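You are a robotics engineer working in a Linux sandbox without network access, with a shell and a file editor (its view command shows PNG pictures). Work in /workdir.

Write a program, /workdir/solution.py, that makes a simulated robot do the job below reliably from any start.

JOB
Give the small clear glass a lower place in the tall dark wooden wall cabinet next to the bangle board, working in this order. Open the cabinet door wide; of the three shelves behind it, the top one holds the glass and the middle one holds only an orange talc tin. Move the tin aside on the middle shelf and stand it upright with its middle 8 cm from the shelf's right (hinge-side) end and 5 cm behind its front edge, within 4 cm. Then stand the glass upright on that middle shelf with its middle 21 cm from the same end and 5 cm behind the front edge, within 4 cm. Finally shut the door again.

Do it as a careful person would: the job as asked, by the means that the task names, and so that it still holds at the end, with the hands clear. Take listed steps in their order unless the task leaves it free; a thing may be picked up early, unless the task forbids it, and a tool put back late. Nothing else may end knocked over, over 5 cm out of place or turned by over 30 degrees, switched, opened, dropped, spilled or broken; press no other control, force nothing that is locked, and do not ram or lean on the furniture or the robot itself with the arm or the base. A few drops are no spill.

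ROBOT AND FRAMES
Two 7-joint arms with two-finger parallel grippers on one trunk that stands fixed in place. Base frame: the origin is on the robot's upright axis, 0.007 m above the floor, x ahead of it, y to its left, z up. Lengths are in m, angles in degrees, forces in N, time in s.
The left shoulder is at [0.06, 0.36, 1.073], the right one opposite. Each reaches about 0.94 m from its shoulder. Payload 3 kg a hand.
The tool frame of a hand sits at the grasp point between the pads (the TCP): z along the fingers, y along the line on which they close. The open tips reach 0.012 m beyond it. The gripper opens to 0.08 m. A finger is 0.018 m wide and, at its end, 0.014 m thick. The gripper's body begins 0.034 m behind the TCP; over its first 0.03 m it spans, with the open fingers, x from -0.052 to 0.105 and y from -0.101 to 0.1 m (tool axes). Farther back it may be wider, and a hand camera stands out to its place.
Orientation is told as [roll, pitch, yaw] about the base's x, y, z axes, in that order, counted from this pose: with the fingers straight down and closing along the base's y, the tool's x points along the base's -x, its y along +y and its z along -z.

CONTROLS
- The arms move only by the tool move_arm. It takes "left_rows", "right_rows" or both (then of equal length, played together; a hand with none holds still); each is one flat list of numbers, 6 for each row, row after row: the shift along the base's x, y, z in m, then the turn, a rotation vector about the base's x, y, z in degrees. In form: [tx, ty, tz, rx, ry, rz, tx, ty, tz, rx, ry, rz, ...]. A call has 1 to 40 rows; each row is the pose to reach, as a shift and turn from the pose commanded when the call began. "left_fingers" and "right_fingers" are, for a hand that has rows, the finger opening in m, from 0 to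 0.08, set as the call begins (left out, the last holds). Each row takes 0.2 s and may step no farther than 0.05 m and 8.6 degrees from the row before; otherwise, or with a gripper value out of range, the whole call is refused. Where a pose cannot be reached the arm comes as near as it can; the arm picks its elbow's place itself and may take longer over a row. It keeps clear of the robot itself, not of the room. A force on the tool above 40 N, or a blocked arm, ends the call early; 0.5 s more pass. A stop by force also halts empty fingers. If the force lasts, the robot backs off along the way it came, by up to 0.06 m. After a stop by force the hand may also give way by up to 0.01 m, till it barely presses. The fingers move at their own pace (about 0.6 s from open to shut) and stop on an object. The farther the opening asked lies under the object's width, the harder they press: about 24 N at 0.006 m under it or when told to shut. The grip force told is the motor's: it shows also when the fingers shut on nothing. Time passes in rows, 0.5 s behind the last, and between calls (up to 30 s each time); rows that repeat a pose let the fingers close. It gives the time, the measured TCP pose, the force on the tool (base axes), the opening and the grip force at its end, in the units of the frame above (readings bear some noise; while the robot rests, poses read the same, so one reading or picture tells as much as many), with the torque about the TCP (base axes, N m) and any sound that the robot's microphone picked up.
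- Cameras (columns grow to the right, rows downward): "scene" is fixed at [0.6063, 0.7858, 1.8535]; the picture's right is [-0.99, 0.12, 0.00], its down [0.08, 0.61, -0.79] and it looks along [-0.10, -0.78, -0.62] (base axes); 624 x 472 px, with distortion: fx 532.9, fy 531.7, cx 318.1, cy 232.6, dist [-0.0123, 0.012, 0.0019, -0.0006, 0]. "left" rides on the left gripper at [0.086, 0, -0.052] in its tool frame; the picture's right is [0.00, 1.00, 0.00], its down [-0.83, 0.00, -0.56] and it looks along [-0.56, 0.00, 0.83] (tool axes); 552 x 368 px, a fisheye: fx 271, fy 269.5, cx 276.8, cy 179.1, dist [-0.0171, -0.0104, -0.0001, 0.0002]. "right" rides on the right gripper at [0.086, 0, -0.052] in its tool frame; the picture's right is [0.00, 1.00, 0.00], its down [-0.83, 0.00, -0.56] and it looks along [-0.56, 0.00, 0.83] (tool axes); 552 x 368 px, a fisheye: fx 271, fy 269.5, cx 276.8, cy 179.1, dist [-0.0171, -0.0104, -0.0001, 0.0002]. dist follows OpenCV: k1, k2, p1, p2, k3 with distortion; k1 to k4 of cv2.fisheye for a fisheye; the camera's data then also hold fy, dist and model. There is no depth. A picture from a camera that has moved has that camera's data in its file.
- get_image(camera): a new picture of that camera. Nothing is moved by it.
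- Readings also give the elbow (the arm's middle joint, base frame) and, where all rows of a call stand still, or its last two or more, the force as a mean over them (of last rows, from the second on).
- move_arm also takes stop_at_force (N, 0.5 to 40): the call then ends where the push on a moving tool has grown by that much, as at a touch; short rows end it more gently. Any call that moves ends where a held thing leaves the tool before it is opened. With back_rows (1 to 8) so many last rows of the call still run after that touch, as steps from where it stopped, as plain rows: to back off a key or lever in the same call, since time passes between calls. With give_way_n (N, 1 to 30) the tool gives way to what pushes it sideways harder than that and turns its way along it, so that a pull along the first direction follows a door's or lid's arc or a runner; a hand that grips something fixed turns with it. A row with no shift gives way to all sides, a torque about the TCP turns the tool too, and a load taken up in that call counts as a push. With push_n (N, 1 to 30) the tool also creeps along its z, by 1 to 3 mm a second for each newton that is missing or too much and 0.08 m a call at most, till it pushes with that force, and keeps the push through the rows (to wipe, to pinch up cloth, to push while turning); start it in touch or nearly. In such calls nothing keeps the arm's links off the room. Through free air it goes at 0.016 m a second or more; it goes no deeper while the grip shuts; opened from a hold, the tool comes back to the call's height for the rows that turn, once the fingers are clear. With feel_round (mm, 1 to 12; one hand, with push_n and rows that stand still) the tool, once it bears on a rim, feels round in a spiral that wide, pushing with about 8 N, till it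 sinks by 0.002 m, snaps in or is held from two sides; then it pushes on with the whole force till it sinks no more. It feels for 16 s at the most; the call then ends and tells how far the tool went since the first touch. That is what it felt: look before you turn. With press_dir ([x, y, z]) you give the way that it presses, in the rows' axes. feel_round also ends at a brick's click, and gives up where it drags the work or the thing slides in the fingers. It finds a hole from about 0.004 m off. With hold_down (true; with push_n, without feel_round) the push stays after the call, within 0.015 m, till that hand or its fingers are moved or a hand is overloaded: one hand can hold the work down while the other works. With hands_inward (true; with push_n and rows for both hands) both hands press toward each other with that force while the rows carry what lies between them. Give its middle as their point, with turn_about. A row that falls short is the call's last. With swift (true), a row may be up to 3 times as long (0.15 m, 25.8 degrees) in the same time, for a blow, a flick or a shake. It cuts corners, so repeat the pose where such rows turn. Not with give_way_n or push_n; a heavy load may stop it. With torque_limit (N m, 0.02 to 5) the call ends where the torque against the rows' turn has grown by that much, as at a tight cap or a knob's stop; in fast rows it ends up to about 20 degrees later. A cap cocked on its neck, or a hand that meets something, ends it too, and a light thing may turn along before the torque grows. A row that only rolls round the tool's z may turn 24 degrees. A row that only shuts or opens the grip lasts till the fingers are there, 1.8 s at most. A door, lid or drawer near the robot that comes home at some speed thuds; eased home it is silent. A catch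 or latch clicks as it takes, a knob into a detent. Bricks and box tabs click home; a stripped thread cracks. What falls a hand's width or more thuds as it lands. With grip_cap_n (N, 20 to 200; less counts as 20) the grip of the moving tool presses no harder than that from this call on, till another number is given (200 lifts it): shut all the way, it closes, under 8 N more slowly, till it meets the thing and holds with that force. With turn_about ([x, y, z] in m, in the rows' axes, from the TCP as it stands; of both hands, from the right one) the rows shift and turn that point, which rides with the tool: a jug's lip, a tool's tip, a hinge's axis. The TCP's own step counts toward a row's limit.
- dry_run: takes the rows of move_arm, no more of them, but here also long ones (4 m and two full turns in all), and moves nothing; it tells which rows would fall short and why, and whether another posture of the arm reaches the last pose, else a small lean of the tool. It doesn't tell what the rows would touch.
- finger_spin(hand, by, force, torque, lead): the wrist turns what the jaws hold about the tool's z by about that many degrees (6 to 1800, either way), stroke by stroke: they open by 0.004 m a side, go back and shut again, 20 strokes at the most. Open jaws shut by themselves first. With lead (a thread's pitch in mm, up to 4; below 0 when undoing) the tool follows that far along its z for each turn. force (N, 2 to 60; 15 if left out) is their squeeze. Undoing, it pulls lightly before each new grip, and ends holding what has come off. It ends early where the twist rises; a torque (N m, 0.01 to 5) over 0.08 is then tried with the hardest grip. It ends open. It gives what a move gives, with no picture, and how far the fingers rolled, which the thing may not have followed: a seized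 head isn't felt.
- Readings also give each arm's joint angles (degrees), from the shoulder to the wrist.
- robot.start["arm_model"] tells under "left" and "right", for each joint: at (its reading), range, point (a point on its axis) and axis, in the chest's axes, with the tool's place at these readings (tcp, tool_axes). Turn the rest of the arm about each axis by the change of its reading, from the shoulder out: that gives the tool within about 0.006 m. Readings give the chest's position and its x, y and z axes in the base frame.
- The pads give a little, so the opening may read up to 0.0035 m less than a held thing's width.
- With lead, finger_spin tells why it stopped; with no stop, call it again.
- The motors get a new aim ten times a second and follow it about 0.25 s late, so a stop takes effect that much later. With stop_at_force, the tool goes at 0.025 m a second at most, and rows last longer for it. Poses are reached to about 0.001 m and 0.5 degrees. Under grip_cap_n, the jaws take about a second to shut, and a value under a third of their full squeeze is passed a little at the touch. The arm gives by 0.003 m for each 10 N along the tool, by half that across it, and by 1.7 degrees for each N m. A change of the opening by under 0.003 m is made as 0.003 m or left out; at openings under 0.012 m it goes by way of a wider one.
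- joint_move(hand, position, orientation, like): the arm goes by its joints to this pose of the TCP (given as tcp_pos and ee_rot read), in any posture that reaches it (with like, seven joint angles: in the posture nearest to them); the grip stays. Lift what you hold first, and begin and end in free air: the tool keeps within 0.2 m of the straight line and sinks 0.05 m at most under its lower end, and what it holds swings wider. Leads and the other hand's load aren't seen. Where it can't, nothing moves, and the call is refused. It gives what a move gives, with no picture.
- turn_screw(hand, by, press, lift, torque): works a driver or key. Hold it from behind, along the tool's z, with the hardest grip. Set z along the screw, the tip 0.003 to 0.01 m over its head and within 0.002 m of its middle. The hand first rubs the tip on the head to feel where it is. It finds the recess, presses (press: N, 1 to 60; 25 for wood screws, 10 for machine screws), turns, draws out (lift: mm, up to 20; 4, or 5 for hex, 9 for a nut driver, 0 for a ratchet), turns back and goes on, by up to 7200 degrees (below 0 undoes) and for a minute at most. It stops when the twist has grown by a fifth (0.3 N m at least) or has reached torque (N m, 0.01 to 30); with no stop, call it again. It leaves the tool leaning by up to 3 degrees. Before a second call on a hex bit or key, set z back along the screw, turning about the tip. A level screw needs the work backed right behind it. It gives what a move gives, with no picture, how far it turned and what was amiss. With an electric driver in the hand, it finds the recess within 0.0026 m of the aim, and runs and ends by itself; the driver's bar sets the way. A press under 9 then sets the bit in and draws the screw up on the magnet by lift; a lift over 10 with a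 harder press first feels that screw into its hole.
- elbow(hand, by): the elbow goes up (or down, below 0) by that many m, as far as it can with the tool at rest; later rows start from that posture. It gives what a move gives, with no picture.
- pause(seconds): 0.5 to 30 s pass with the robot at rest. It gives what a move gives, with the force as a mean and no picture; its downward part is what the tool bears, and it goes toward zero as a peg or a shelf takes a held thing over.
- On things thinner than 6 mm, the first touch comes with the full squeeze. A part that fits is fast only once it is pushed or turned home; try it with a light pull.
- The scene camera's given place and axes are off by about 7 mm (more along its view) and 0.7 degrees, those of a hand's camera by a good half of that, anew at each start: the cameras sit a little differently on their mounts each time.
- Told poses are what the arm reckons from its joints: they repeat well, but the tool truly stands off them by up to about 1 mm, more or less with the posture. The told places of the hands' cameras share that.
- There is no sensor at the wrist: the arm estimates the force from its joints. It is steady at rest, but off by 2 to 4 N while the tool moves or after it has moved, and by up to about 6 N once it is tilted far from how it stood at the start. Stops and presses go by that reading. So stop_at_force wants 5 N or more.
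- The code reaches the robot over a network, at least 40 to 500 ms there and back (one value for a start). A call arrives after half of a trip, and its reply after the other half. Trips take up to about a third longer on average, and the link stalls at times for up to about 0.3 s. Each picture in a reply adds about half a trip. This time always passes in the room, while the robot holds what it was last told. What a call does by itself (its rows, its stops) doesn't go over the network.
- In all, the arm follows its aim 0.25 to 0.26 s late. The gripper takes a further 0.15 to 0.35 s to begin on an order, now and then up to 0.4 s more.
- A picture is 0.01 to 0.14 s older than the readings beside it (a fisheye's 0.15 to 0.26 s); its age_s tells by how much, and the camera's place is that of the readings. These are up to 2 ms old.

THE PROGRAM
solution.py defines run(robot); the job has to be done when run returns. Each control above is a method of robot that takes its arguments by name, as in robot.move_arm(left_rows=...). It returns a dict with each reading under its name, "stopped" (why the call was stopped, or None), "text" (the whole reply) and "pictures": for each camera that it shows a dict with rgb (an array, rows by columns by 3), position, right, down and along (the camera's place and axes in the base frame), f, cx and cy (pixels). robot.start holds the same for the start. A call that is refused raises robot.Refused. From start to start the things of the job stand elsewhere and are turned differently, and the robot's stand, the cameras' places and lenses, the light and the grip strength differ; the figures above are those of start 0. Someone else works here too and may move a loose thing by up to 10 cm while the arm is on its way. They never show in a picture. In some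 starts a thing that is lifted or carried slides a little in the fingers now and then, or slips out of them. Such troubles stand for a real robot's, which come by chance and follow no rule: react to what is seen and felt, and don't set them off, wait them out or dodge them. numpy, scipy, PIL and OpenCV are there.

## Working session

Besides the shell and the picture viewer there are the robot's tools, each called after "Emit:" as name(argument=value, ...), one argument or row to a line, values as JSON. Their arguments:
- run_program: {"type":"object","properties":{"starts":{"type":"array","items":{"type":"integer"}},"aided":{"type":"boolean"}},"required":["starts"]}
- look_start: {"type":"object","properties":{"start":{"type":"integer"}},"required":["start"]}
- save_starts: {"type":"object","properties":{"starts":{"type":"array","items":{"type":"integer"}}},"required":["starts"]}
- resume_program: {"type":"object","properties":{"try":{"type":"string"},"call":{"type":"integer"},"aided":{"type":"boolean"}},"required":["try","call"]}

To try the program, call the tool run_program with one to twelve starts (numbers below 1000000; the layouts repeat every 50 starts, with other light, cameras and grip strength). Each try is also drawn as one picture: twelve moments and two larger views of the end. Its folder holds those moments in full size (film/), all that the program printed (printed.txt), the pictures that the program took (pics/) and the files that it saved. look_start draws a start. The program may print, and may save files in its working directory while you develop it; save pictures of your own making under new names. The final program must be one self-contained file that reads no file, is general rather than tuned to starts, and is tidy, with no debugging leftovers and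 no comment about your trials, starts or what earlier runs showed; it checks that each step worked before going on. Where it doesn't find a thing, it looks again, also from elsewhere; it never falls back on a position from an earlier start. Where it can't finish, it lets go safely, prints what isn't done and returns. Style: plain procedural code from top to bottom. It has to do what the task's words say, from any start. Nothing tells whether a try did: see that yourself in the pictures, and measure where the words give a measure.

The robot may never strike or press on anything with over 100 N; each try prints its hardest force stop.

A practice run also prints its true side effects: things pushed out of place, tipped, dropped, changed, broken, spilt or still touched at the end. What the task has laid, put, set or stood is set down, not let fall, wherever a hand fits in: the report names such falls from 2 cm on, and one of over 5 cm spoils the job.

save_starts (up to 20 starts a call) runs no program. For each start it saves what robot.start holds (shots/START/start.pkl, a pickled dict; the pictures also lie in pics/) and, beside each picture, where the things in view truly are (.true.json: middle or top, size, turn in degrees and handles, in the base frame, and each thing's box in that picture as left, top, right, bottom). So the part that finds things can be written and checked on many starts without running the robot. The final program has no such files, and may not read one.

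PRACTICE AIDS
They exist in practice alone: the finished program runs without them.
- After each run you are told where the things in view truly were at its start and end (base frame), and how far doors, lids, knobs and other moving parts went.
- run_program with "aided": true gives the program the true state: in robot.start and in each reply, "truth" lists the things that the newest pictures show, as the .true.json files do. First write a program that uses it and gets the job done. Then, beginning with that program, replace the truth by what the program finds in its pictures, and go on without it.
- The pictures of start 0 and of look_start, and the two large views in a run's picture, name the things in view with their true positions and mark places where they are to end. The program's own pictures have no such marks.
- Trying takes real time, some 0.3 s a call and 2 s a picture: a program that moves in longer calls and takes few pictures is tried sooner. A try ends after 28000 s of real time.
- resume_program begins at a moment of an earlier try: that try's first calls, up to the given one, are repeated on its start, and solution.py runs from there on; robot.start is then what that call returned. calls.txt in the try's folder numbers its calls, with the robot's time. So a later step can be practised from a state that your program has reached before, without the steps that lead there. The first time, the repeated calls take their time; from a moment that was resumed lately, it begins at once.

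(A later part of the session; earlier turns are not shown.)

View /workdir/pics/m.png

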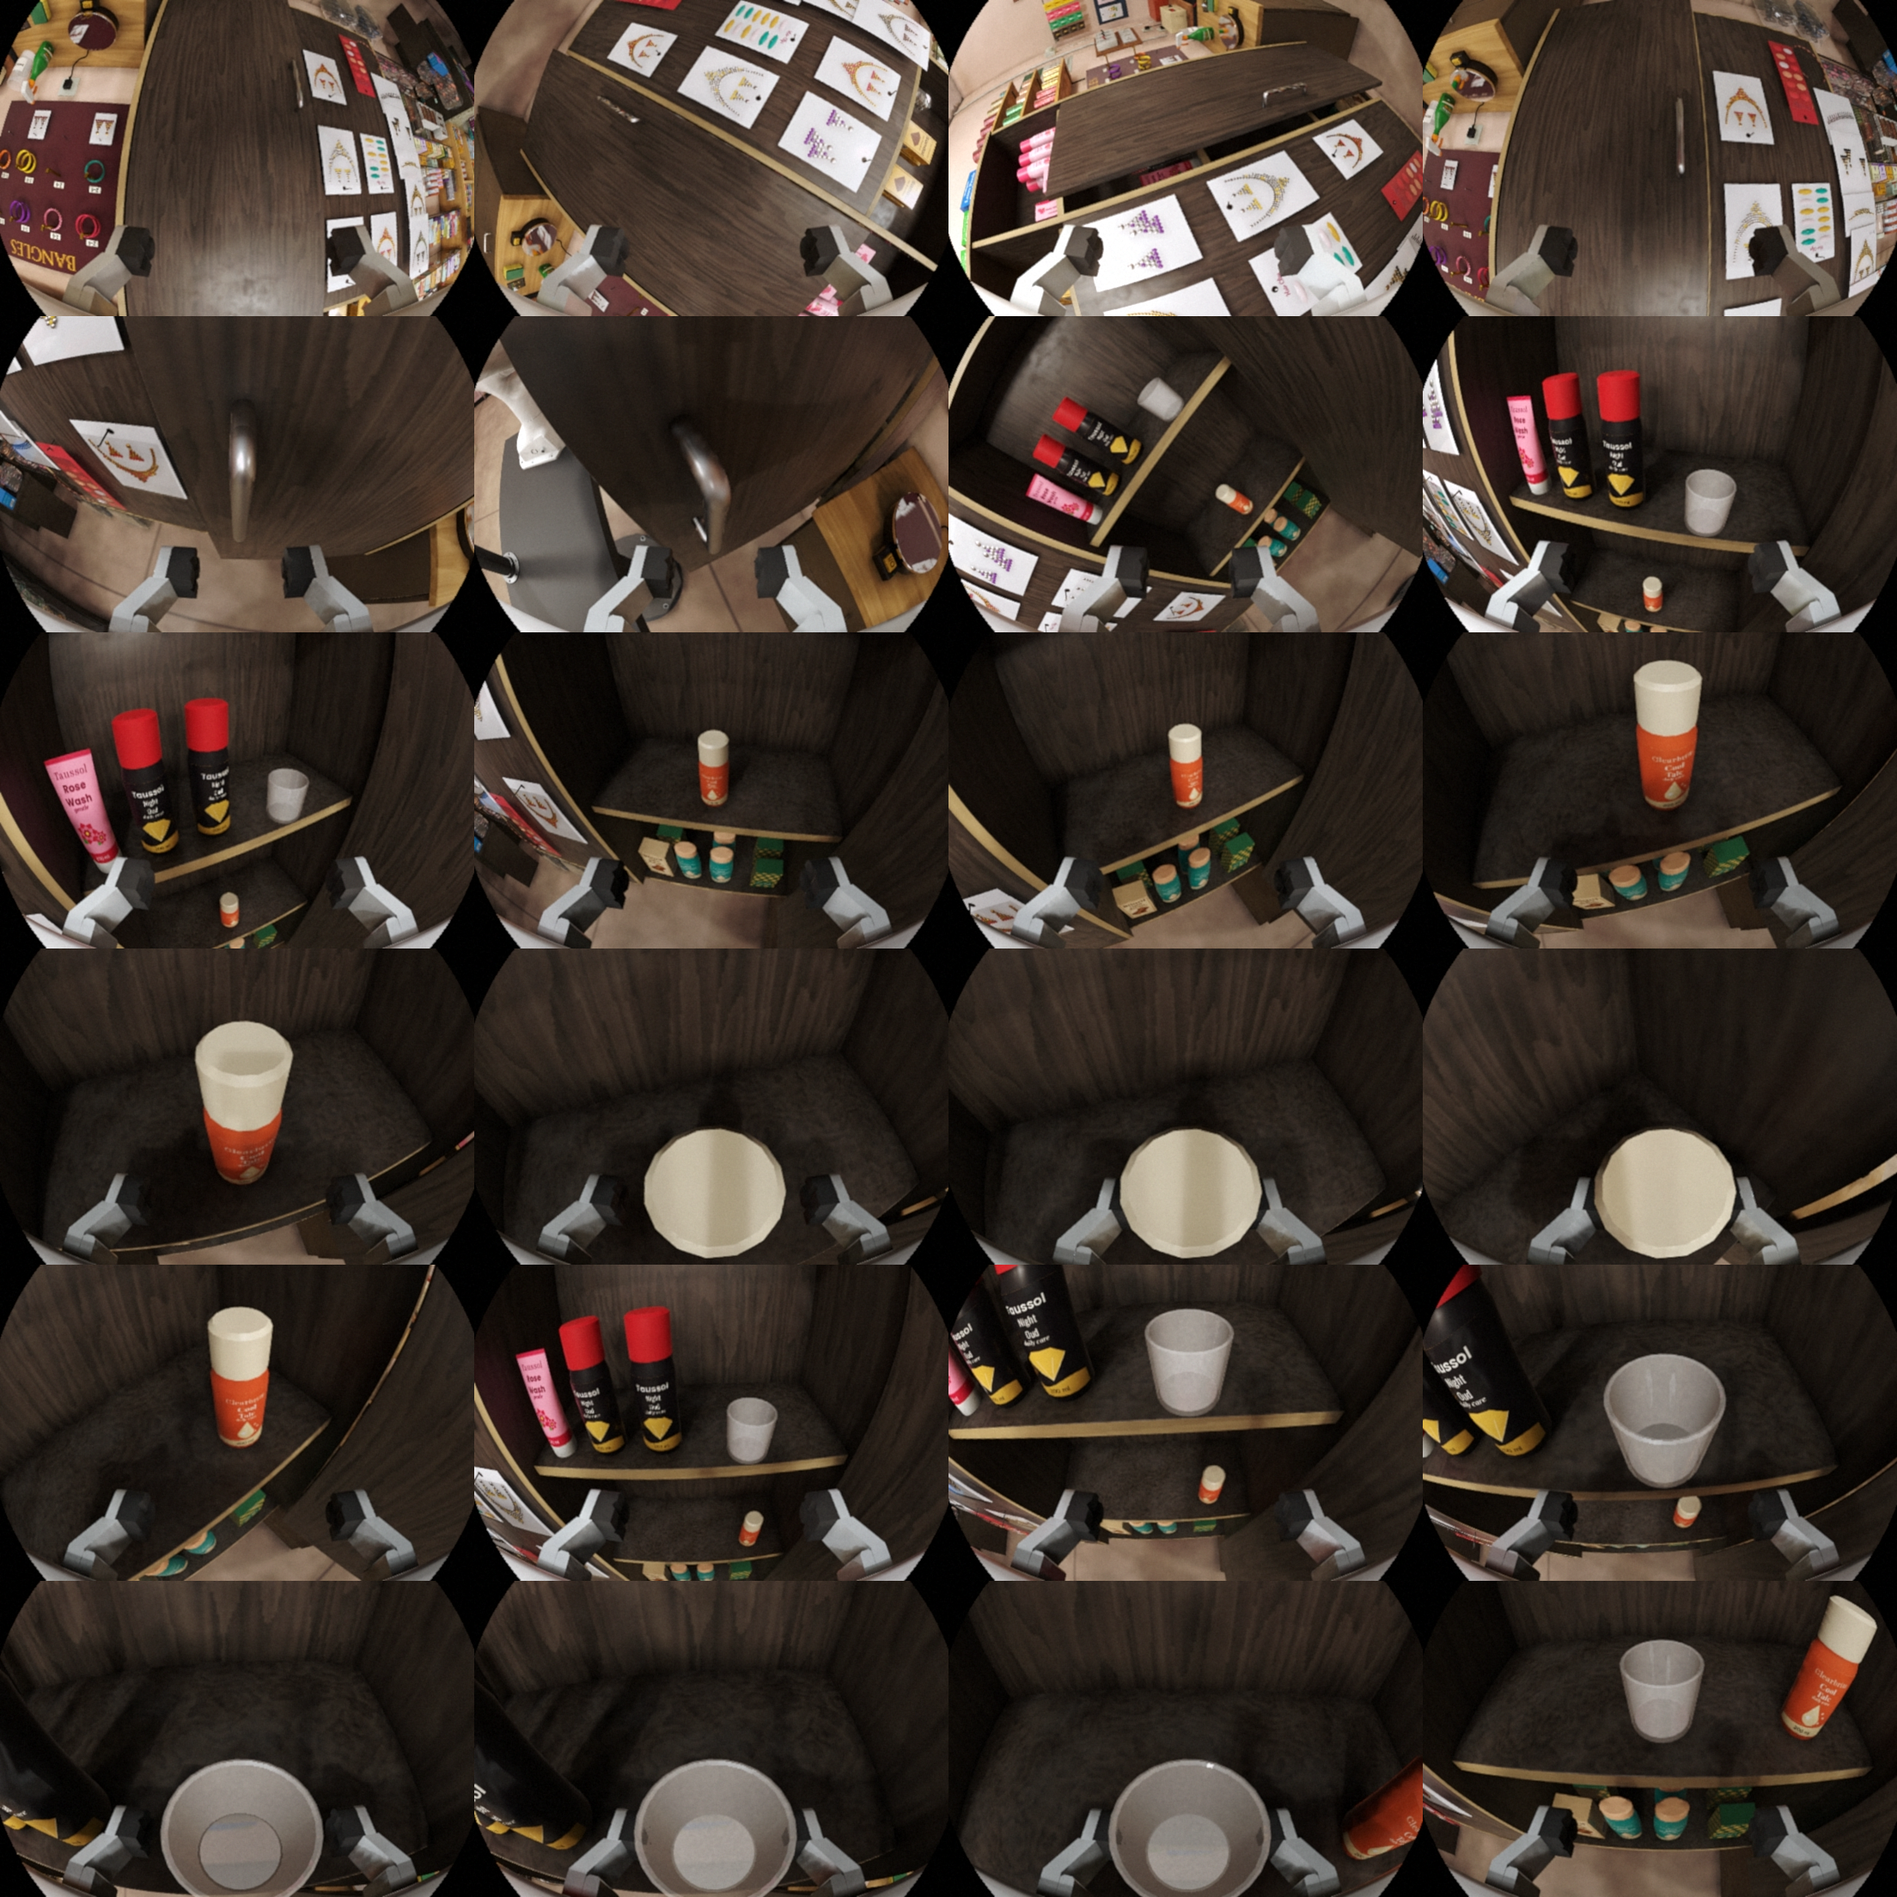

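```bash
cd /workdir && ls && wc -l src/* && cat src/a_head.py src/b_geom.py
```

```text
K6.pkl
cal.py
e1.py
ex1.py
ex2.py
ex3.py
ex4.py
ex5.py
head.py
kin.py
kinpart.py
off1.py
off2.py
pics
runs
shots
solution.py
src
start0
summ.py
   66 src/a_head.py
  243 src/b_geom.py
  105 src/c_plan.py
   72 src/d_see.py
   87 src/e_move.py
  103 src/f_aided.py
   31 src/z_dev.py
  707 total
"""Moves the small glass from the top shelf of the wall cabinet to its middle shelf.

The cabinet, its door, the tin and the glass are found with the hand cameras. Each motion is
played through on a model of the arms and the furniture before it is made.
Lengths are in m, angles in degrees, forces in N.
"""
import itertools

import cv2
import numpy as np
from scipy.optimize import least_squares, minimize
from scipy.spatial.transform import Rotation

# The furniture's build in the cabinet's frame: its origin lies on the floor under the hinge,
# x points into the cabinet and y along the shut door, away from the hinge.
FRONT_X = 0.004
STRIPS_Y = (-0.009, 0.449)              # the pale front edges of the two side panels
DOOR_WIDTH = 0.439
HANDLE = np.array([-0.031, 0.389, 1.07])
SHELF_FRONT_X, SHELF_END_Y = 0.032, 0.01
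MIDDLE_SHELF_Z, TOP_SHELF_Z = 0.95, 1.32
WIDE_OPEN = 95.0

TIN = {"name": "tin", "radius": 0.0215, "height": 0.125,
       "goal": np.array([SHELF_FRONT_X + 0.05, SHELF_END_Y + 0.08, MIDDLE_SHELF_Z])}
GLASS = {"name": "glass", "radius": 0.028, "height": 0.06,
         "goal": np.array([SHELF_FRONT_X + 0.05, SHELF_END_Y + 0.21, MIDDLE_SHELF_Z])}

# The robot.
OTHER = {"left": "right", "right": "left"}
FINGERS_DOWN = np.diag([-1.0, 1.0, -1.0])
PLATE_FRONT_X = 0.165
PAD_AHEAD = 0.003                       # from the TCP to the middle of the pads
FULL_OPENING, HANDLE_OPENING = 0.08, 0.036
HANDLE_STAND_OFF, THING_STAND_OFF, LIFT = 0.05, 0.11, 0.012
UPRIGHT = np.array([0.0, 0.0, 0.0, 0.0, 0.0, 180.0, 0.0])
PARKED = np.array([0.0, -25.0, -50.0, 95.0, -20.0, 100.0, 0.0])
UP = np.array([0.0, 0.0, 1.0])

# Balls that cover the upright arm: (link, x, y, z, radius), counted from the shoulder.
LINK_BALLS = [
    (0, 0, 0, -0.26, 0.085), (0, 0, 0, -0.17, 0.062), (0, 0, -0.03, -0.09, 0.065),
    (0, 0, -0.072, 0, 0.06), (1, 0, 0, 0, 0.062), (1, 0, 0.072, 0, 0.06),
    (1, 0, 0.04, 0.075, 0.062), (1, 0, 0, 0.14, 0.06), (2, 0, 0, 0.22, 0.06),
    (2, 0.04, 0.035, 0.275, 0.06), (2, 0.083, 0.058, 0.316, 0.056),
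    (3, 0.083, 0, 0.316, 0.056), (3, 0.083, -0.058, 0.316, 0.056),
    (3, 0.04, -0.035, 0.36, 0.06), (3, 0, 0, 0.42, 0.06), (4, 0, 0.005, 0.48, 0.058),
    (4, 0, 0.05, 0.53, 0.045), (4, 0, 0.08, 0.58, 0.035), (4, 0, 0.09, 0.635, 0.038),
    (4, 0, 0.08, 0.7, 0.052), (5, 0, 0.01, 0.7, 0.054), (5, 0.088, 0, 0.735, 0.05),
    (5, 0.088, 0, 0.68, 0.05), (6, 0.088, 0, 0.62, 0.048), (6, 0.148, 0, 0.617, 0.032)]
# Balls that cover the gripper's body and its camera: (x, y, z, radius) in the tool frame.
BODY_BALLS = (
    [(0, y, z, 0.031) for y in np.linspace(-0.07, 0.07, 7) for z in (-0.065, -0.095)]
    + [(x, y, z, 0.012) for x in (-0.014, 0.014) for y in (-0.09, 0.09) for z in (-0.046, -0.1)]
    + [(-0.043, -0.008, -0.054, 0.012), (-0.043, 0.008, -0.054, 0.012), (-0.034, 0, -0.08, 0.021),
       (0.092, 0, -0.066, 0.029), (0.055, 0, -0.085, 0.018)])
ARM_BALL_COUNT = len(LINK_BALLS) + len(BODY_BALLS)
# The gap that each ball should keep, the fingers' four included. The slack of a posture is
# its smallest gap in these units.
WANTED_GAPS = np.repeat([0.025, 0.008, 0.004], [len(LINK_BALLS), len(BODY_BALLS), 4])


class Unfinished(Exception):
    """The job can't be carried on."""


# ---------------------------------------------------------------- geometry

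def turn_about(axis, angle):
    """Rotation matrices about a unit axis, for one angle or an array of them."""
    skew = np.cross(np.eye(3), axis)
    angle = np.radians(angle)[..., None, None]
    return np.eye(3) + np.sin(angle) * skew + (1 - np.cos(angle)) * (skew @ skew)


def points(x, y, z):
    return np.stack(np.broadcast_arrays(x, y, z), axis=-1).astype(float)


def tool_axes(yaw, pitch, roll=0.0):
    """Axes of a tool that heads for yaw and dips by pitch; at roll 0 its camera is on top."""
    level = np.array([[0.0, 0.0, 1.0], [0.0, -1.0, 0.0], [1.0, 0.0, 0.0]])
    return turn_about(UP, yaw) @ turn_about([0, 1, 0], pitch) @ level @ turn_about(UP, roll)


def to_base(cabinet, places):
    """From the cabinet's frame to the base frame; cabinet is [x, y, z, yaw]."""
    return places @ turn_about(UP, cabinet[3]).T + cabinet[:3]


def to_cabinet(cabinet, places):
    return (places - cabinet[:3]) @ turn_about(UP, cabinet[3])


def swung(cabinet, angle):
    """The frame that rides with the door when it stands at that angle."""
    return cabinet + [0, 0, 0, angle]


# ---------------------------------------------------------------- model of the arms

def link_frames(arm, postures):
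    """Turn and shift of each link, for an array of postures."""
    turn, shift, turns, shifts = np.eye(3), np.zeros(3), [], []
    for joint, (point, axis) in enumerate(zip(arm["point"], arm["axis"])):
        pivot = shift + turn @ point
        turn = turn @ turn_about(axis, postures[:, joint] - arm["at"][joint])
        shift = pivot - turn @ point
        turns.append(turn)
        shifts.append(shift)
    return np.stack(turns, axis=1), np.stack(shifts, axis=1)


def forward(arm, postures):
    """The TCP, the tool's axes, and the joints' points and axes, for an array of postures."""
    turns, shifts = link_frames(arm, postures)
    return (turns[:, 6] @ arm["tcp"] + shifts[:, 6], turns[:, 6] @ arm["tool_axes"].T,
            np.einsum("njab,jb->nja", turns, arm["point"]) + shifts,
            np.einsum("njab,jb->nja", turns, arm["axis"]))


def arm_model(start, hand):
    """The arm as it stands upright in the base frame, with the balls that cover it."""
    arm = {key: np.array(value, float) for key, value in start["arm_model"][hand].items()}
    arm["axis"] /= np.linalg.norm(arm["axis"], axis=1, keepdims=True)
    tcp, axes, point, axis = (part[0] for part in forward(arm, UPRIGHT[None]))
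    tcp, point = tcp + start["chest position"], point + start["chest position"]
    links, body = np.array(LINK_BALLS), np.array(BODY_BALLS)
    link = np.r_[links[:, 0].astype(int), [6] * len(body)]
    arm.update(at=UPRIGHT, tcp=tcp, tool_axes=axes.T, point=point, axis=axis, link=link,
               centre=np.vstack([point[0] + links[:, 1:4], tcp + body[:, :3] @ axes.T]),
               radius=np.r_[links[:, 4], body[:, 3]])
    return arm


def inverse(arm, postures, places, axes, rounds):
    """Steps the postures to the poses by least joint motion, as the robot's own control does."""
    for _ in range(rounds):
        tcp, now, point, axis = forward(arm, postures)
        twist = 0.5 * np.cross(now, axes, axis=-2).sum(axis=-1)
        error = np.hstack([places - tcp, 0.3 * twist])
        jacobian = np.concatenate([np.cross(axis, tcp[:, None] - point), 0.3 * axis], axis=2)
        normal = jacobian.transpose(0, 2, 1) @ jacobian + 1e-4 * np.eye(6)
        step = np.degrees(jacobian @ np.linalg.solve(normal, error[..., None]))[..., 0]
        step /= np.maximum(1, np.abs(step).max(axis=1, keepdims=True) / 30)
        postures = np.clip(postures + step, *arm["range"].T)
    tcp, now, _, _ = forward(arm, postures)
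    miss = np.linalg.norm(places - tcp, axis=1) + 0.2 * np.linalg.norm(axes - now, axis=(1, 2))
    return postures, miss < 0.003


def balls(arm, postures, opening):
    """Centres and radii of the balls that cover the arm; those of the fingers come last."""
    fingers = np.array([[0, side * (opening / 2 + out), z]
                        for side in (-1, 1) for out, z in ((0.006, 0.003), (0.014, -0.019))])
    centre = np.vstack([arm["centre"], arm["tcp"] + fingers @ arm["tool_axes"]])
    link = np.r_[arm["link"], [6] * 4]
    turns, shifts = link_frames(arm, postures)
    return (np.einsum("nkab,kb->nka", turns[:, link], centre) + shifts[:, link],
            np.r_[arm["radius"], 0.011, 0.013, 0.011, 0.013])


# ---------------------------------------------------------------- model of the room

# Boxes as (x from, x to, y from, y to, z from, z to).
STAND_BOXES = [                                     # in the base frame
    (-0.22, PLATE_FRONT_X, -0.52, 0.52, 0, 0.75),   # plate
    (-0.21, -0.15, -0.03, 0.03, 0, 1.55),           # mast
    (-0.23, -0.05, -0.09, 0.09, 1.48, 1.63),        # head
    (-2, 2, 0.6, 2, 0, 1.0), (-2, 2, -2, -0.6, 0, 1.0),
    (-2, 2, 0.95, 2, 0, 3), (-2, 2, -2, -0.95, 0, 3), (-2, -0.42, -2, 2, 0, 3)]
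FURNITURE_BOXES = [                                 # in the cabinet's frame
    (0.003, 0.24, -0.018, 0.001, 0.55, 2.1),        # side panel at the hinge
    (0.003, 0.24, 0.439, 2.0, 0.55, 2.1),           # other side panel and the next cabinet
    (-0.055, 0.01, 0.48, 2.0, 0.55, 1.7),           # cards on their hooks
    (0.222, 1.0, -2.0, 2.0, 0, 3),                  # back and wall
    (SHELF_FRONT_X, 0.24, 0, 0.44, 0.55, MIDDLE_SHELF_Z),
    (SHELF_FRONT_X - 0.004, 0.24, 0, 0.44, TOP_SHELF_Z - 0.022, TOP_SHELF_Z),
    (0.003, 0.24, -0.8, 0.44, 1.655, 2.1),          # roof and the open shelves
    (-0.22, 0.24, -1.2, -0.05, 0, 0.92),            # counter
    (0.03, 0.24, -1.2, -0.02, 0, 1.7)]              # bangle board and what stands before it
DOOR_BOX = (FRONT_X, 0.023, 0, DOOR_WIDTH, 0.56, 1.67)
HANDLE_BOX = (-0.037, FRONT_X, 0.383, 0.395, 1.0, 1.142)


def box_gap(places, box):
    outside = [np.maximum(np.maximum(box[2 * k] - places[..., k], places[..., k] - box[2 * k + 1]), 0)
               for k in range(3)]
    return np.sqrt(outside[0] ** 2 + outside[1] ** 2 + outside[2] ** 2)


def cylinder_gap(places, foot, radius, height):
    x, y, z = np.moveaxis(places - foot, -1, 0)
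    return np.hypot(np.maximum(np.hypot(x, y) - radius, 0), np.maximum(np.maximum(-z, z - height), 0))


def slack(job, hand, postures, opening, door=None):
    """How well each posture keeps off its limits, the robot and the room: 1 is enough, 0 a touch.

    door gives the door's angle for each posture while the hand is at its handle.
    """
    arm, cabinet = job["arms"][hand], job["cabinet"]
    centres, radii = balls(arm, postures, opening)
    gap = np.min([box_gap(centres, box) for box in STAND_BOXES], axis=0)
    others, sizes = balls(job["arms"][OTHER[hand]], posture_of(job, OTHER[hand])[None], FULL_OPENING)
    for centre, size in zip(others[0], sizes):
        if size > 0.02:
            gap = np.minimum(gap, np.sqrt(((centres - centre) ** 2) @ np.ones(3)) - size - 0.02)
    near, far = arm["link"] <= 2, np.flatnonzero(arm["link"] >= 5)
    for index in np.flatnonzero(near):
        apart = np.sqrt(((centres[:, far] - centres[:, [index]]) ** 2) @ np.ones(3))
        gap[:, far] = np.minimum(gap[:, far], apart - radii[index] - 0.01)
    if cabinet is not None:
        inside = to_cabinet(cabinet, centres)
        on_door = inside @ turn_about(UP, job["door"] if door is None else door)
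        to_handle = box_gap(on_door, HANDLE_BOX)
        if door is not None:
            to_handle[:, ARM_BALL_COUNT:] = 1
        gap = np.min([gap, to_handle, box_gap(on_door, DOOR_BOX)]
                     + [box_gap(inside, box) for box in FURNITURE_BOXES]
                     + [cylinder_gap(inside, *shape) for shape in job["standing"].values()], axis=0)
    room = ((gap - radii) / WANTED_GAPS)[:, 2:].min(axis=1)
    low, high = arm["range"].T
    return np.minimum(room, np.minimum(postures - low, high - postures).min(axis=1) / 7)


def play(job, hand, postures, opening, places, axes, doors=None):
    """The least slack along each of several paths of the tool, begun in those postures.

    A path that fails gets, below 0, the share of it that is left over.
    """
    postures, least, rows = postures.copy(), np.full(len(postures), 9.0), places.shape[1]
    for row in range(rows):
        live = np.flatnonzero(least > 0)
        if not len(live):
            break
        moved, reached = inverse(job["arms"][hand], postures[live], places[live, row], axes[live, row], 2)
        smooth = np.abs(moved - postures[live]).max(axis=1) < 16
        room = slack(job, hand, moved, opening, None if doors is None else doors[live, row])
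        least[live] = np.where(reached & smooth & (room > 0), np.minimum(least[live], room), row / rows - 1)
        postures[live] = moved
    return least


def search(job, hand, opening, ranges, lay_out, count=700, generations=7):
    """Breeds the choices within ranges, and a first posture, toward the path with most merit.

    lay_out(choices) gives the paths as play takes them, and a bonus for each.
    The result is the best choice, with its posture, slack and merit.
    """
    arm, now, random = job["arms"][hand], posture_of(job, hand), job["random"]
    low, high = np.array(list(ranges.values()), float).T
    values = random.uniform(low, high, (3 * count, len(low)))
    seeds = random.uniform([-90, -70, -100, 60, -150, 0, -170], [120, 60, 100, 150, 150, 120, 90], (3 * count, 7))
    seeds[:count // 2] = now
    for generation in range(generations):
        path, bonus = lay_out(dict(zip(ranges, values.T[..., None])))
        postures, _ = inverse(arm, seeds, path[0][:, 0], path[1][:, 0], 10 if generation else 25)
        room = play(job, hand, postures, opening, *path)
        merit = (np.minimum(room, 2) + 12 * np.minimum(room, 0.9)
                 + np.ravel(bonus) - np.abs(postures - now).max(axis=1) / 300)
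        order = np.argsort(-merit)[:count // 12]
        best = dict(zip(ranges, values[order[0]]), hand=hand, posture=postures[order[0]],
                    slack=room[order[0]], merit=merit[order[0]])
        parents = np.resize(order, count)
        spread = (np.arange(count) >= len(order))[:, None] * random.uniform(0.2, 1, (count, 1)) * 0.88 ** generation
        values = np.clip(values[parents] + spread * random.normal(0, (high - low) / 5, (count, len(low))), low, high)
        seeds = postures[parents] + spread * random.normal(0, 25, (count, 7))
    return best


def joint_way(job, hand, goal):
    """Postures that lead through free air to the goal, from two random trees grown to meet."""
    now, opening = posture_of(job, hand), job["readings"][hand + "_grip_width"]
    ends = np.array([now, goal])
    end_slack = slack(job, hand, ends, opening)

    def free(a, b):
        line = np.linspace(a, b, int(np.abs(b - a).max() / 1.5) + 2)
        from_ends = np.abs(line[:, None] - ends).max(axis=2)
        wanted = np.minimum((np.minimum(end_slack, 1.5) - 0.3 + from_ends / 30).min(axis=1), 1.5)
        return bool((slack(job, hand, line, opening) > wanted).all())

    trees, way = ([[now]], [[goal]]), [now, goal] if free(now, goal) else None
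    for attempt in range(3000):
        if way:
            break
        grown, other = trees[attempt % 2], trees[1 - attempt % 2]
        target = now + job["random"].uniform(size=7) * (goal - now) + job["random"].normal(0, 30, 7)
        branch = min(grown, key=lambda b: np.linalg.norm(b[-1] - target))
        tip = branch[-1] + (target - branch[-1]) * job["random"].uniform(0.1, 1)
        if free(branch[-1], tip):
            grown.append(branch + [tip])
            match = min(other, key=lambda b: np.linalg.norm(b[-1] - tip))
            if free(tip, match[-1]):
                way = (grown[-1] + match[::-1])[::1 - 2 * (attempt % 2)]
    if not way:
        raise Unfinished(f"the {hand} arm finds no free way")
    index, short = 0, []
    while index < len(way) - 1:
        index = max(k for k in range(index + 1, len(way)) if k == index + 1 or free(way[index], way[k]))
        short.append(way[index])
    return short


def posture_of(job, hand):
    return np.array(job["readings"][hand + "_joint angles"], float)
```

```bash
cd /workdir && cat src/c_plan.py src/d_see.py src/e_move.py
```

```text
# ---------------------------------------------------------------- plans

def plan_view(job, hand, eye, target, roll, leeway):
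    """A posture in which the hand's camera looks from about eye at target (cabinet's frame)."""
    def lay_out(choice):
        shift = points(choice["x"], choice["y"], choice["z"])
        camera = to_base(job["cabinet"], eye + leeway * shift)
        x, y, z = np.moveaxis(to_base(job["cabinet"], np.array(target)) - camera, -1, 0)
        axes = tool_axes(np.degrees(np.arctan2(y, x)), -np.degrees(np.arctan2(z, np.hypot(x, y))),
                         roll + 15 * choice["roll"]) @ turn_about([0, 1, 0], 34.0)
        off_centre = (shift ** 2).sum(axis=2) + choice["roll"] ** 2
        return (camera - axes @ [0.086, 0, -0.052], axes), -0.3 * off_centre

    return search(job, hand, FULL_OPENING, dict.fromkeys(("x", "y", "z", "roll"), (-1, 1)), lay_out, 200, 4)


def handle_poses(cabinet, grip, angles, stand_off=0.0):
    """Poses of a tool that holds the handle's bar, or stands off it, at those angles of the door."""
    share = np.clip((angles - grip["from"]) / (grip["to"] - grip["from"]), 0, 1)
    skew = (1 - share) ** 2 * grip["skew0"] + 2 * share * (1 - share) * grip["skew1"] + share ** 2 * grip["skew2"]
    axes = tool_axes(cabinet[3] + angles + skew, grip["pitch"], 180 * np.round(grip["flip"]))
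    bar = to_base(cabinet, turn_about(UP, angles) @ (HANDLE + 0.036 * UP))
    return bar - (PAD_AHEAD + np.reshape(stand_off, (-1, 1))) * axes[..., 2], axes


def swing_path(cabinet, grip):
    """The path to the handle, round with the door and off it again, with the door's angles."""
    doors = grip["from"] + (grip["to"] - grip["from"]) * np.r_[[0] * 4, np.linspace(0, 1, 33), [1] * 4]
    stand_off = np.r_[np.linspace(HANDLE_STAND_OFF, 0, 5), [0] * 31, np.linspace(0, HANDLE_STAND_OFF, 5)]
    return (*handle_poses(cabinet, grip, doors, stand_off), doors)


def plan_swing(job, target):
    """A hand and a grip on the handle that take the door to the target, or else far toward it."""
    now, plans = job["door"], []

    def lay_out(grip):
        return swing_path(job["cabinet"], grip), 8 * (grip["to"] - now) / (target - now)

    for least, hand in itertools.product((1, 0.1), ("left", "right")):
        ranges = {"from": (now, now), "to": sorted((now + least * (target - now), target)), "flip": (0, 1),
                  "pitch": (-10, 68), "skew0": (-50, 20), "skew1": (-60, 40), "skew2": (-50, 20)}
        alone = dict(job, readings={**job["readings"], OTHER[hand] + "_joint angles": PARKED})
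        plans.append(search(alone, hand, HANDLE_OPENING, ranges, lay_out))
        print("swing", plans[-1])  # DEV
        if least == 1 and plans[-1]["slack"] > 0.9:
            return plans[-1]
    return max(plans, key=lambda plan: plan["merit"])


def hold_height(thing, pitch):
    """How high above its foot the pads take a thing, so that its top stays off the gripper's body."""
    dip = np.radians(np.maximum(pitch, 1))
    return thing["height"] - np.minimum((0.032 - thing["radius"] * np.cos(dip)) / np.sin(dip), 0.38 * thing["height"])


def hold_pose(cabinet, thing, pitch, foot, heading):
    """Pose of a tool whose pads lie on a thing that stands at foot (cabinet's frame)."""
    axes = tool_axes(cabinet[3] + heading, pitch)
    return to_base(cabinet, foot + points(0, 0, hold_height(thing, pitch))) - PAD_AHEAD * axes[..., 2], axes


def carry_stations(thing, foot, way):
    """The stations of a carry: each a place of the thing's foot and a heading of the tool."""
    goal, lift = thing["goal"], LIFT * UP
    stations = {"before": (foot - THING_STAND_OFF * turn_about(UP, way["take"] + way["slant"])[..., 0], way["take"]),
                "at": (foot, way["take"]), "lifted": (foot + lift, way["take"])}
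    if foot[2] > goal[2] + 0.1:
        stations["out"] = (points(way["out x"], foot[1] + way["out y"], foot[2] + LIFT), way["out"])
        stations["down"] = (points(way["out x"], way["down y"], goal[2] + 2 * LIFT), way["down"])
    stations.update(over=(goal + lift, way["put"]), put=(goal, way["put"]),
                    away=(goal + lift - THING_STAND_OFF * turn_about(UP, way["put"])[..., 0], way["put"]))
    return stations


def carry_path(cabinet, thing, foot, way):
    steps = {"at": 5, "lifted": 1, "out": 5, "down": 12, "over": 7, "put": 1, "away": 5}
    places, axes = [], []
    for (_, (foot0, heading0)), (name, (foot1, heading1)) in itertools.pairwise(carry_stations(thing, foot, way).items()):
        share = np.linspace(0, 1, steps[name] + 1)[bool(places):]
        leg = hold_pose(cabinet, thing, way["pitch"], foot0 + share[:, None] * (foot1 - foot0),
                        heading0 + share * (heading1 - heading0))
        places.append(leg[0])
        axes.append(leg[1])
    return np.concatenate(places, axis=-2), np.concatenate(axes, axis=-3)


def plan_carry(job, thing, foot):
    """How the left hand takes the thing from foot to its goal."""
    ranges = {"pitch": (8, 42), "take": (-60, 35), "slant": (-16, 5), "put": (-50, 10), "out": (-45, 20), "down": (-55, 10),
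              "out x": (-0.08, -0.035), "out y": (-0.01, 0.04), "down y": (0.17, 0.27)}

    def lay_out(way):
        return carry_path(job["cabinet"], thing, foot, way), -way["pitch"] / 60 - np.abs(way["slant"]) / 60

    return search(job, "left", FULL_OPENING, ranges, lay_out)


def widest_angle(cabinet):
    """How far the door opens before its edge comes to the robot's plate."""
    angles = np.arange(0, WIDE_OPEN + 0.1, 0.5)
    edge = to_base(cabinet, turn_about(UP, angles) @ [FRONT_X, DOOR_WIDTH, 0])
    return angles[np.logical_and.accumulate(edge[:, 0] > PLATE_FRONT_X + 0.003)].max()


# ---------------------------------------------------------------- seeing

# What the cabinet and its surroundings look like: a rough colour and a flat box, in its frame.
DARK_WOOD, PALE_WOOD, WALL, CARD = (62, 50, 42), (150, 115, 65), (175, 150, 130), (170, 170, 165)
LANDMARKS = [
    (DARK_WOOD, (0, 0, 0.01, 0.4, 0.6, 1.6)),               # door
    ((65, 28, 36), (0.215, 0.215, -0.64, -0.1, 1.04, 1.6)),  # bangle board
    (WALL, (0.22, 0.22, -0.4, -0.1, 0.87, 1.02)),
    (WALL, (0.22, 0.22, -0.78, -0.67, 1.04, 1.6)),
    (PALE_WOOD, (-0.17, -0.1, -0.66, -0.06, 0.85, 0.85)),   # counter's top
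    (PALE_WOOD, (-0.1, 0.2, -0.38, -0.32, 0.85, 0.85)),
    (DARK_WOOD, (-0.16, -0.16, -0.64, -0.07, 0.3, 0.8)),    # counter's front
    (CARD, (-0.01, -0.01, 0.5, 0.62, 0.85, 1.03)),          # panel with cards
    (CARD, (-0.01, -0.01, 0.5, 0.8, 1.15, 1.33)),
    (DARK_WOOD, (0, 0, 0.47, 0.82, 1.05, 1.13)),
    (DARK_WOOD, (0, 0, 0.47, 0.7, 0.6, 0.82))]


def camera_axes(picture):
    return np.column_stack([picture["right"], picture["down"], picture["along"]])


def sample(picture, image, places):
    """Values of a hand camera's image at places in the base frame, and which of them are in view."""
    x, y, z = np.moveaxis((places - picture["position"]) @ camera_axes(picture), -1, 0)
    aside = np.hypot(x, y) + 1e-9
    angle = np.arctan2(aside, z)
    bent = angle * np.polyval([*picture["dist"][::-1], 1], angle ** 2)
    across, down = bent * x / aside, bent * y / aside
    column, row = picture["cx"] + picture["f"] * across, picture["cy"] + picture["fy"] * down
    behind_hand = (down > 0.56) | ((down > 0.22) & (np.abs(across) > picture["opening"] * 4.5 - 0.04))
    seen = (angle < 0.98) & (row > 1) & ~behind_hand
    maps = [part.reshape(len(part), -1).astype(np.float32) for part in (column, row)]
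    values = cv2.remap(image, *maps, cv2.INTER_LINEAR, borderMode=cv2.BORDER_REPLICATE)
    return values.reshape(seen.shape + image.shape[2:]), seen


def log_colours(picture, blur):
    return np.log(cv2.GaussianBlur(picture["rgb"].astype(np.float32), (0, 0), blur) + 8)


def masked_mean(values, mask, axis):
    return (values * mask).sum(axis=axis) / np.maximum(mask.sum(axis=axis), 1)


def rough_cabinet(pictures, random):
    """The cabinet's pose under which the landmarks fit the pictures best, and that fit (1 at most)."""
    spots, colours = [], []
    for colour, box in LANDMARKS:
        low, high = np.reshape(box, (3, 2)).T
        count = int(120 * np.sqrt(np.prod(np.sort(high - low)[1:])))
        spots.append(random.uniform(low, high, (count, 3)))
        colours += [colour] * count
    tones = np.array([[1 / 3, 1 / 3, 1 / 3], [1.5, -1.5, 0], [0, 1.5, -1.5]], np.float32).T
    spots, expected = np.vstack(spots), np.log(np.array(colours) + 8) @ tones
    images = [log_colours(picture, 3) @ tones for picture in pictures]
    poses = random.uniform([0.3, -0.6, 0, -55], [1.0, 0.6, 0, 55], (12000, 4))
    for spread in (1, 0.7, 0.4, 0.2, 0.1, 0):
        places = spots @ turn_about(UP, poses[:, 3]).transpose(0, 2, 1) + poses[:, None, :3]
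        score, total = 0, 0
        for picture, image in zip(pictures, images):
            values, seen = sample(picture, image, places)
            error = values - expected
            error -= np.clip(masked_mean(error, seen[..., None], 1), -0.5, 0.5)[:, None]
            score = score + ((np.exp(-(error ** 2).sum(axis=2) / 0.18) - 0.25) * seen).sum(axis=1)
            total = total + seen.sum(axis=1)
        order = np.argsort(-score)[:50]
        best, fit = poses[order[0]], score[order[0]] / max(total[order[0]], 150) + 0.25
        poses = np.repeat(poses[order], 30, axis=0) + spread * random.normal(0, [0.03, 0.03, 0, 4], (1500, 4))
    return best, fit


# ---------------------------------------------------------------- moving

def pose_of(job, hand):
    turn = Rotation.from_euler("xyz", job["readings"][hand + "_ee_rot"], degrees=True).as_matrix()
    return np.array(job["readings"][hand + "_tcp_pos"]), turn @ FINGERS_DOWN


def follow(job, hand, places, axes, fingers=None, **options):
    """Leads the tool through the poses; gives why it was stopped, or None."""
    if fingers is not None:
        options[hand + "_fingers"] = fingers
    for first in range(0, len(places), 40):
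        part, (place, turn) = slice(first, first + 40), job["aims"][hand]
        rows = np.hstack([places[part] - place, Rotation.from_matrix(axes[part] @ turn.T).as_rotvec(degrees=True)])
        reply = job["robot"].move_arm(**{hand + "_rows": rows.ravel().tolist()}, **options)
        job["readings"].update(reply)
        if reply["stopped"] or "out of reach" in reply["text"]:
            job["aims"][hand] = pose_of(job, hand)
            return reply["stopped"] or "out of reach"
        job["aims"][hand] = places[part][-1], axes[part][-1]
    return None


def eased(count):
    """Shares of a way for rows that start and end softly; none is longer than 1 / count."""
    return 0.5 - 0.5 * np.cos(np.linspace(0, np.pi, int(count * np.pi / 2) + 2)[1:])


def move_to(job, hand, place, axes, step=0.025, **options):
    """Moves the tool in a straight line; gives why it was stopped, or None."""
    start, turn = job["aims"][hand]
    twist = Rotation.from_matrix(axes @ turn.T).as_rotvec()
    share = eased(max(np.linalg.norm(place - start), 0.25 * np.linalg.norm(twist)) / step)[:, None]
    return follow(job, hand, start + share * (place - start),
                  Rotation.from_rotvec(share * twist).as_matrix() @ turn, **options)


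def set_fingers(job, hand, opening, **options):
    """Sets the fingers with the tool at rest; gives the opening that they reach."""
    place, axes = job["aims"][hand]
    follow(job, hand, np.array([place] * 4), np.array([axes] * 4), fingers=opening, **options)
    return job["readings"][hand + "_grip_width"]


def travel(job, hand, goal):
    """Takes the arm through free air to a posture, in hops so short that it keeps to the way found."""
    hop = 40
    for _ in range(4):
        last, reply = posture_of(job, hand), {"stopped": None}
        if np.abs(goal - last).max() < 0.5:
            return
        hops = []
        for corner in joint_way(job, hand, goal):
            hops += list(np.linspace(last, corner, int(np.abs(corner - last).max() / hop) + 2)[1:])
            last = corner
        try:
            for posture, place, axes in zip(hops, *forward(job["arms"][hand], np.array(hops))[:2]):
                angles = Rotation.from_matrix(axes @ FINGERS_DOWN).as_euler("xyz", degrees=True)
                reply = job["robot"].joint_move(hand=hand, position=place.tolist(),
                                                orientation=angles.tolist(), like=posture.tolist())
                job["readings"].update(reply)
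                job["aims"][hand] = pose_of(job, hand) if reply["stopped"] else (place, axes)
                if reply["stopped"]:
                    raise Unfinished(f"the {hand} arm was stopped on its way: {reply['stopped']}")
            return
        except job["robot"].Refused:
            hop /= 2
    raise Unfinished(f"the {hand} arm refuses its way")


def photo(job, hand):
    """A picture from the hand's camera, taken once the arm has come to rest."""
    job["readings"].update(job["robot"].pause(seconds=0.5))
    picture = job["robot"].get_image(camera=hand)["pictures"][hand]
    return dict(picture, opening=job["readings"][hand + "_grip_width"])


def look(job, eye, target, roll, leeway=0.08):
    """A picture by the left hand from about eye toward target, both in the cabinet's frame."""
    for room in (leeway, 2 * leeway, 3 * leeway):
        plan = plan_view(job, "left", eye, target, roll, room)
        if plan["slack"] > 0.9:
            travel(job, "left", plan["posture"])
            return photo(job, "left")
    raise Unfinished("the left hand finds no place to look from")
```

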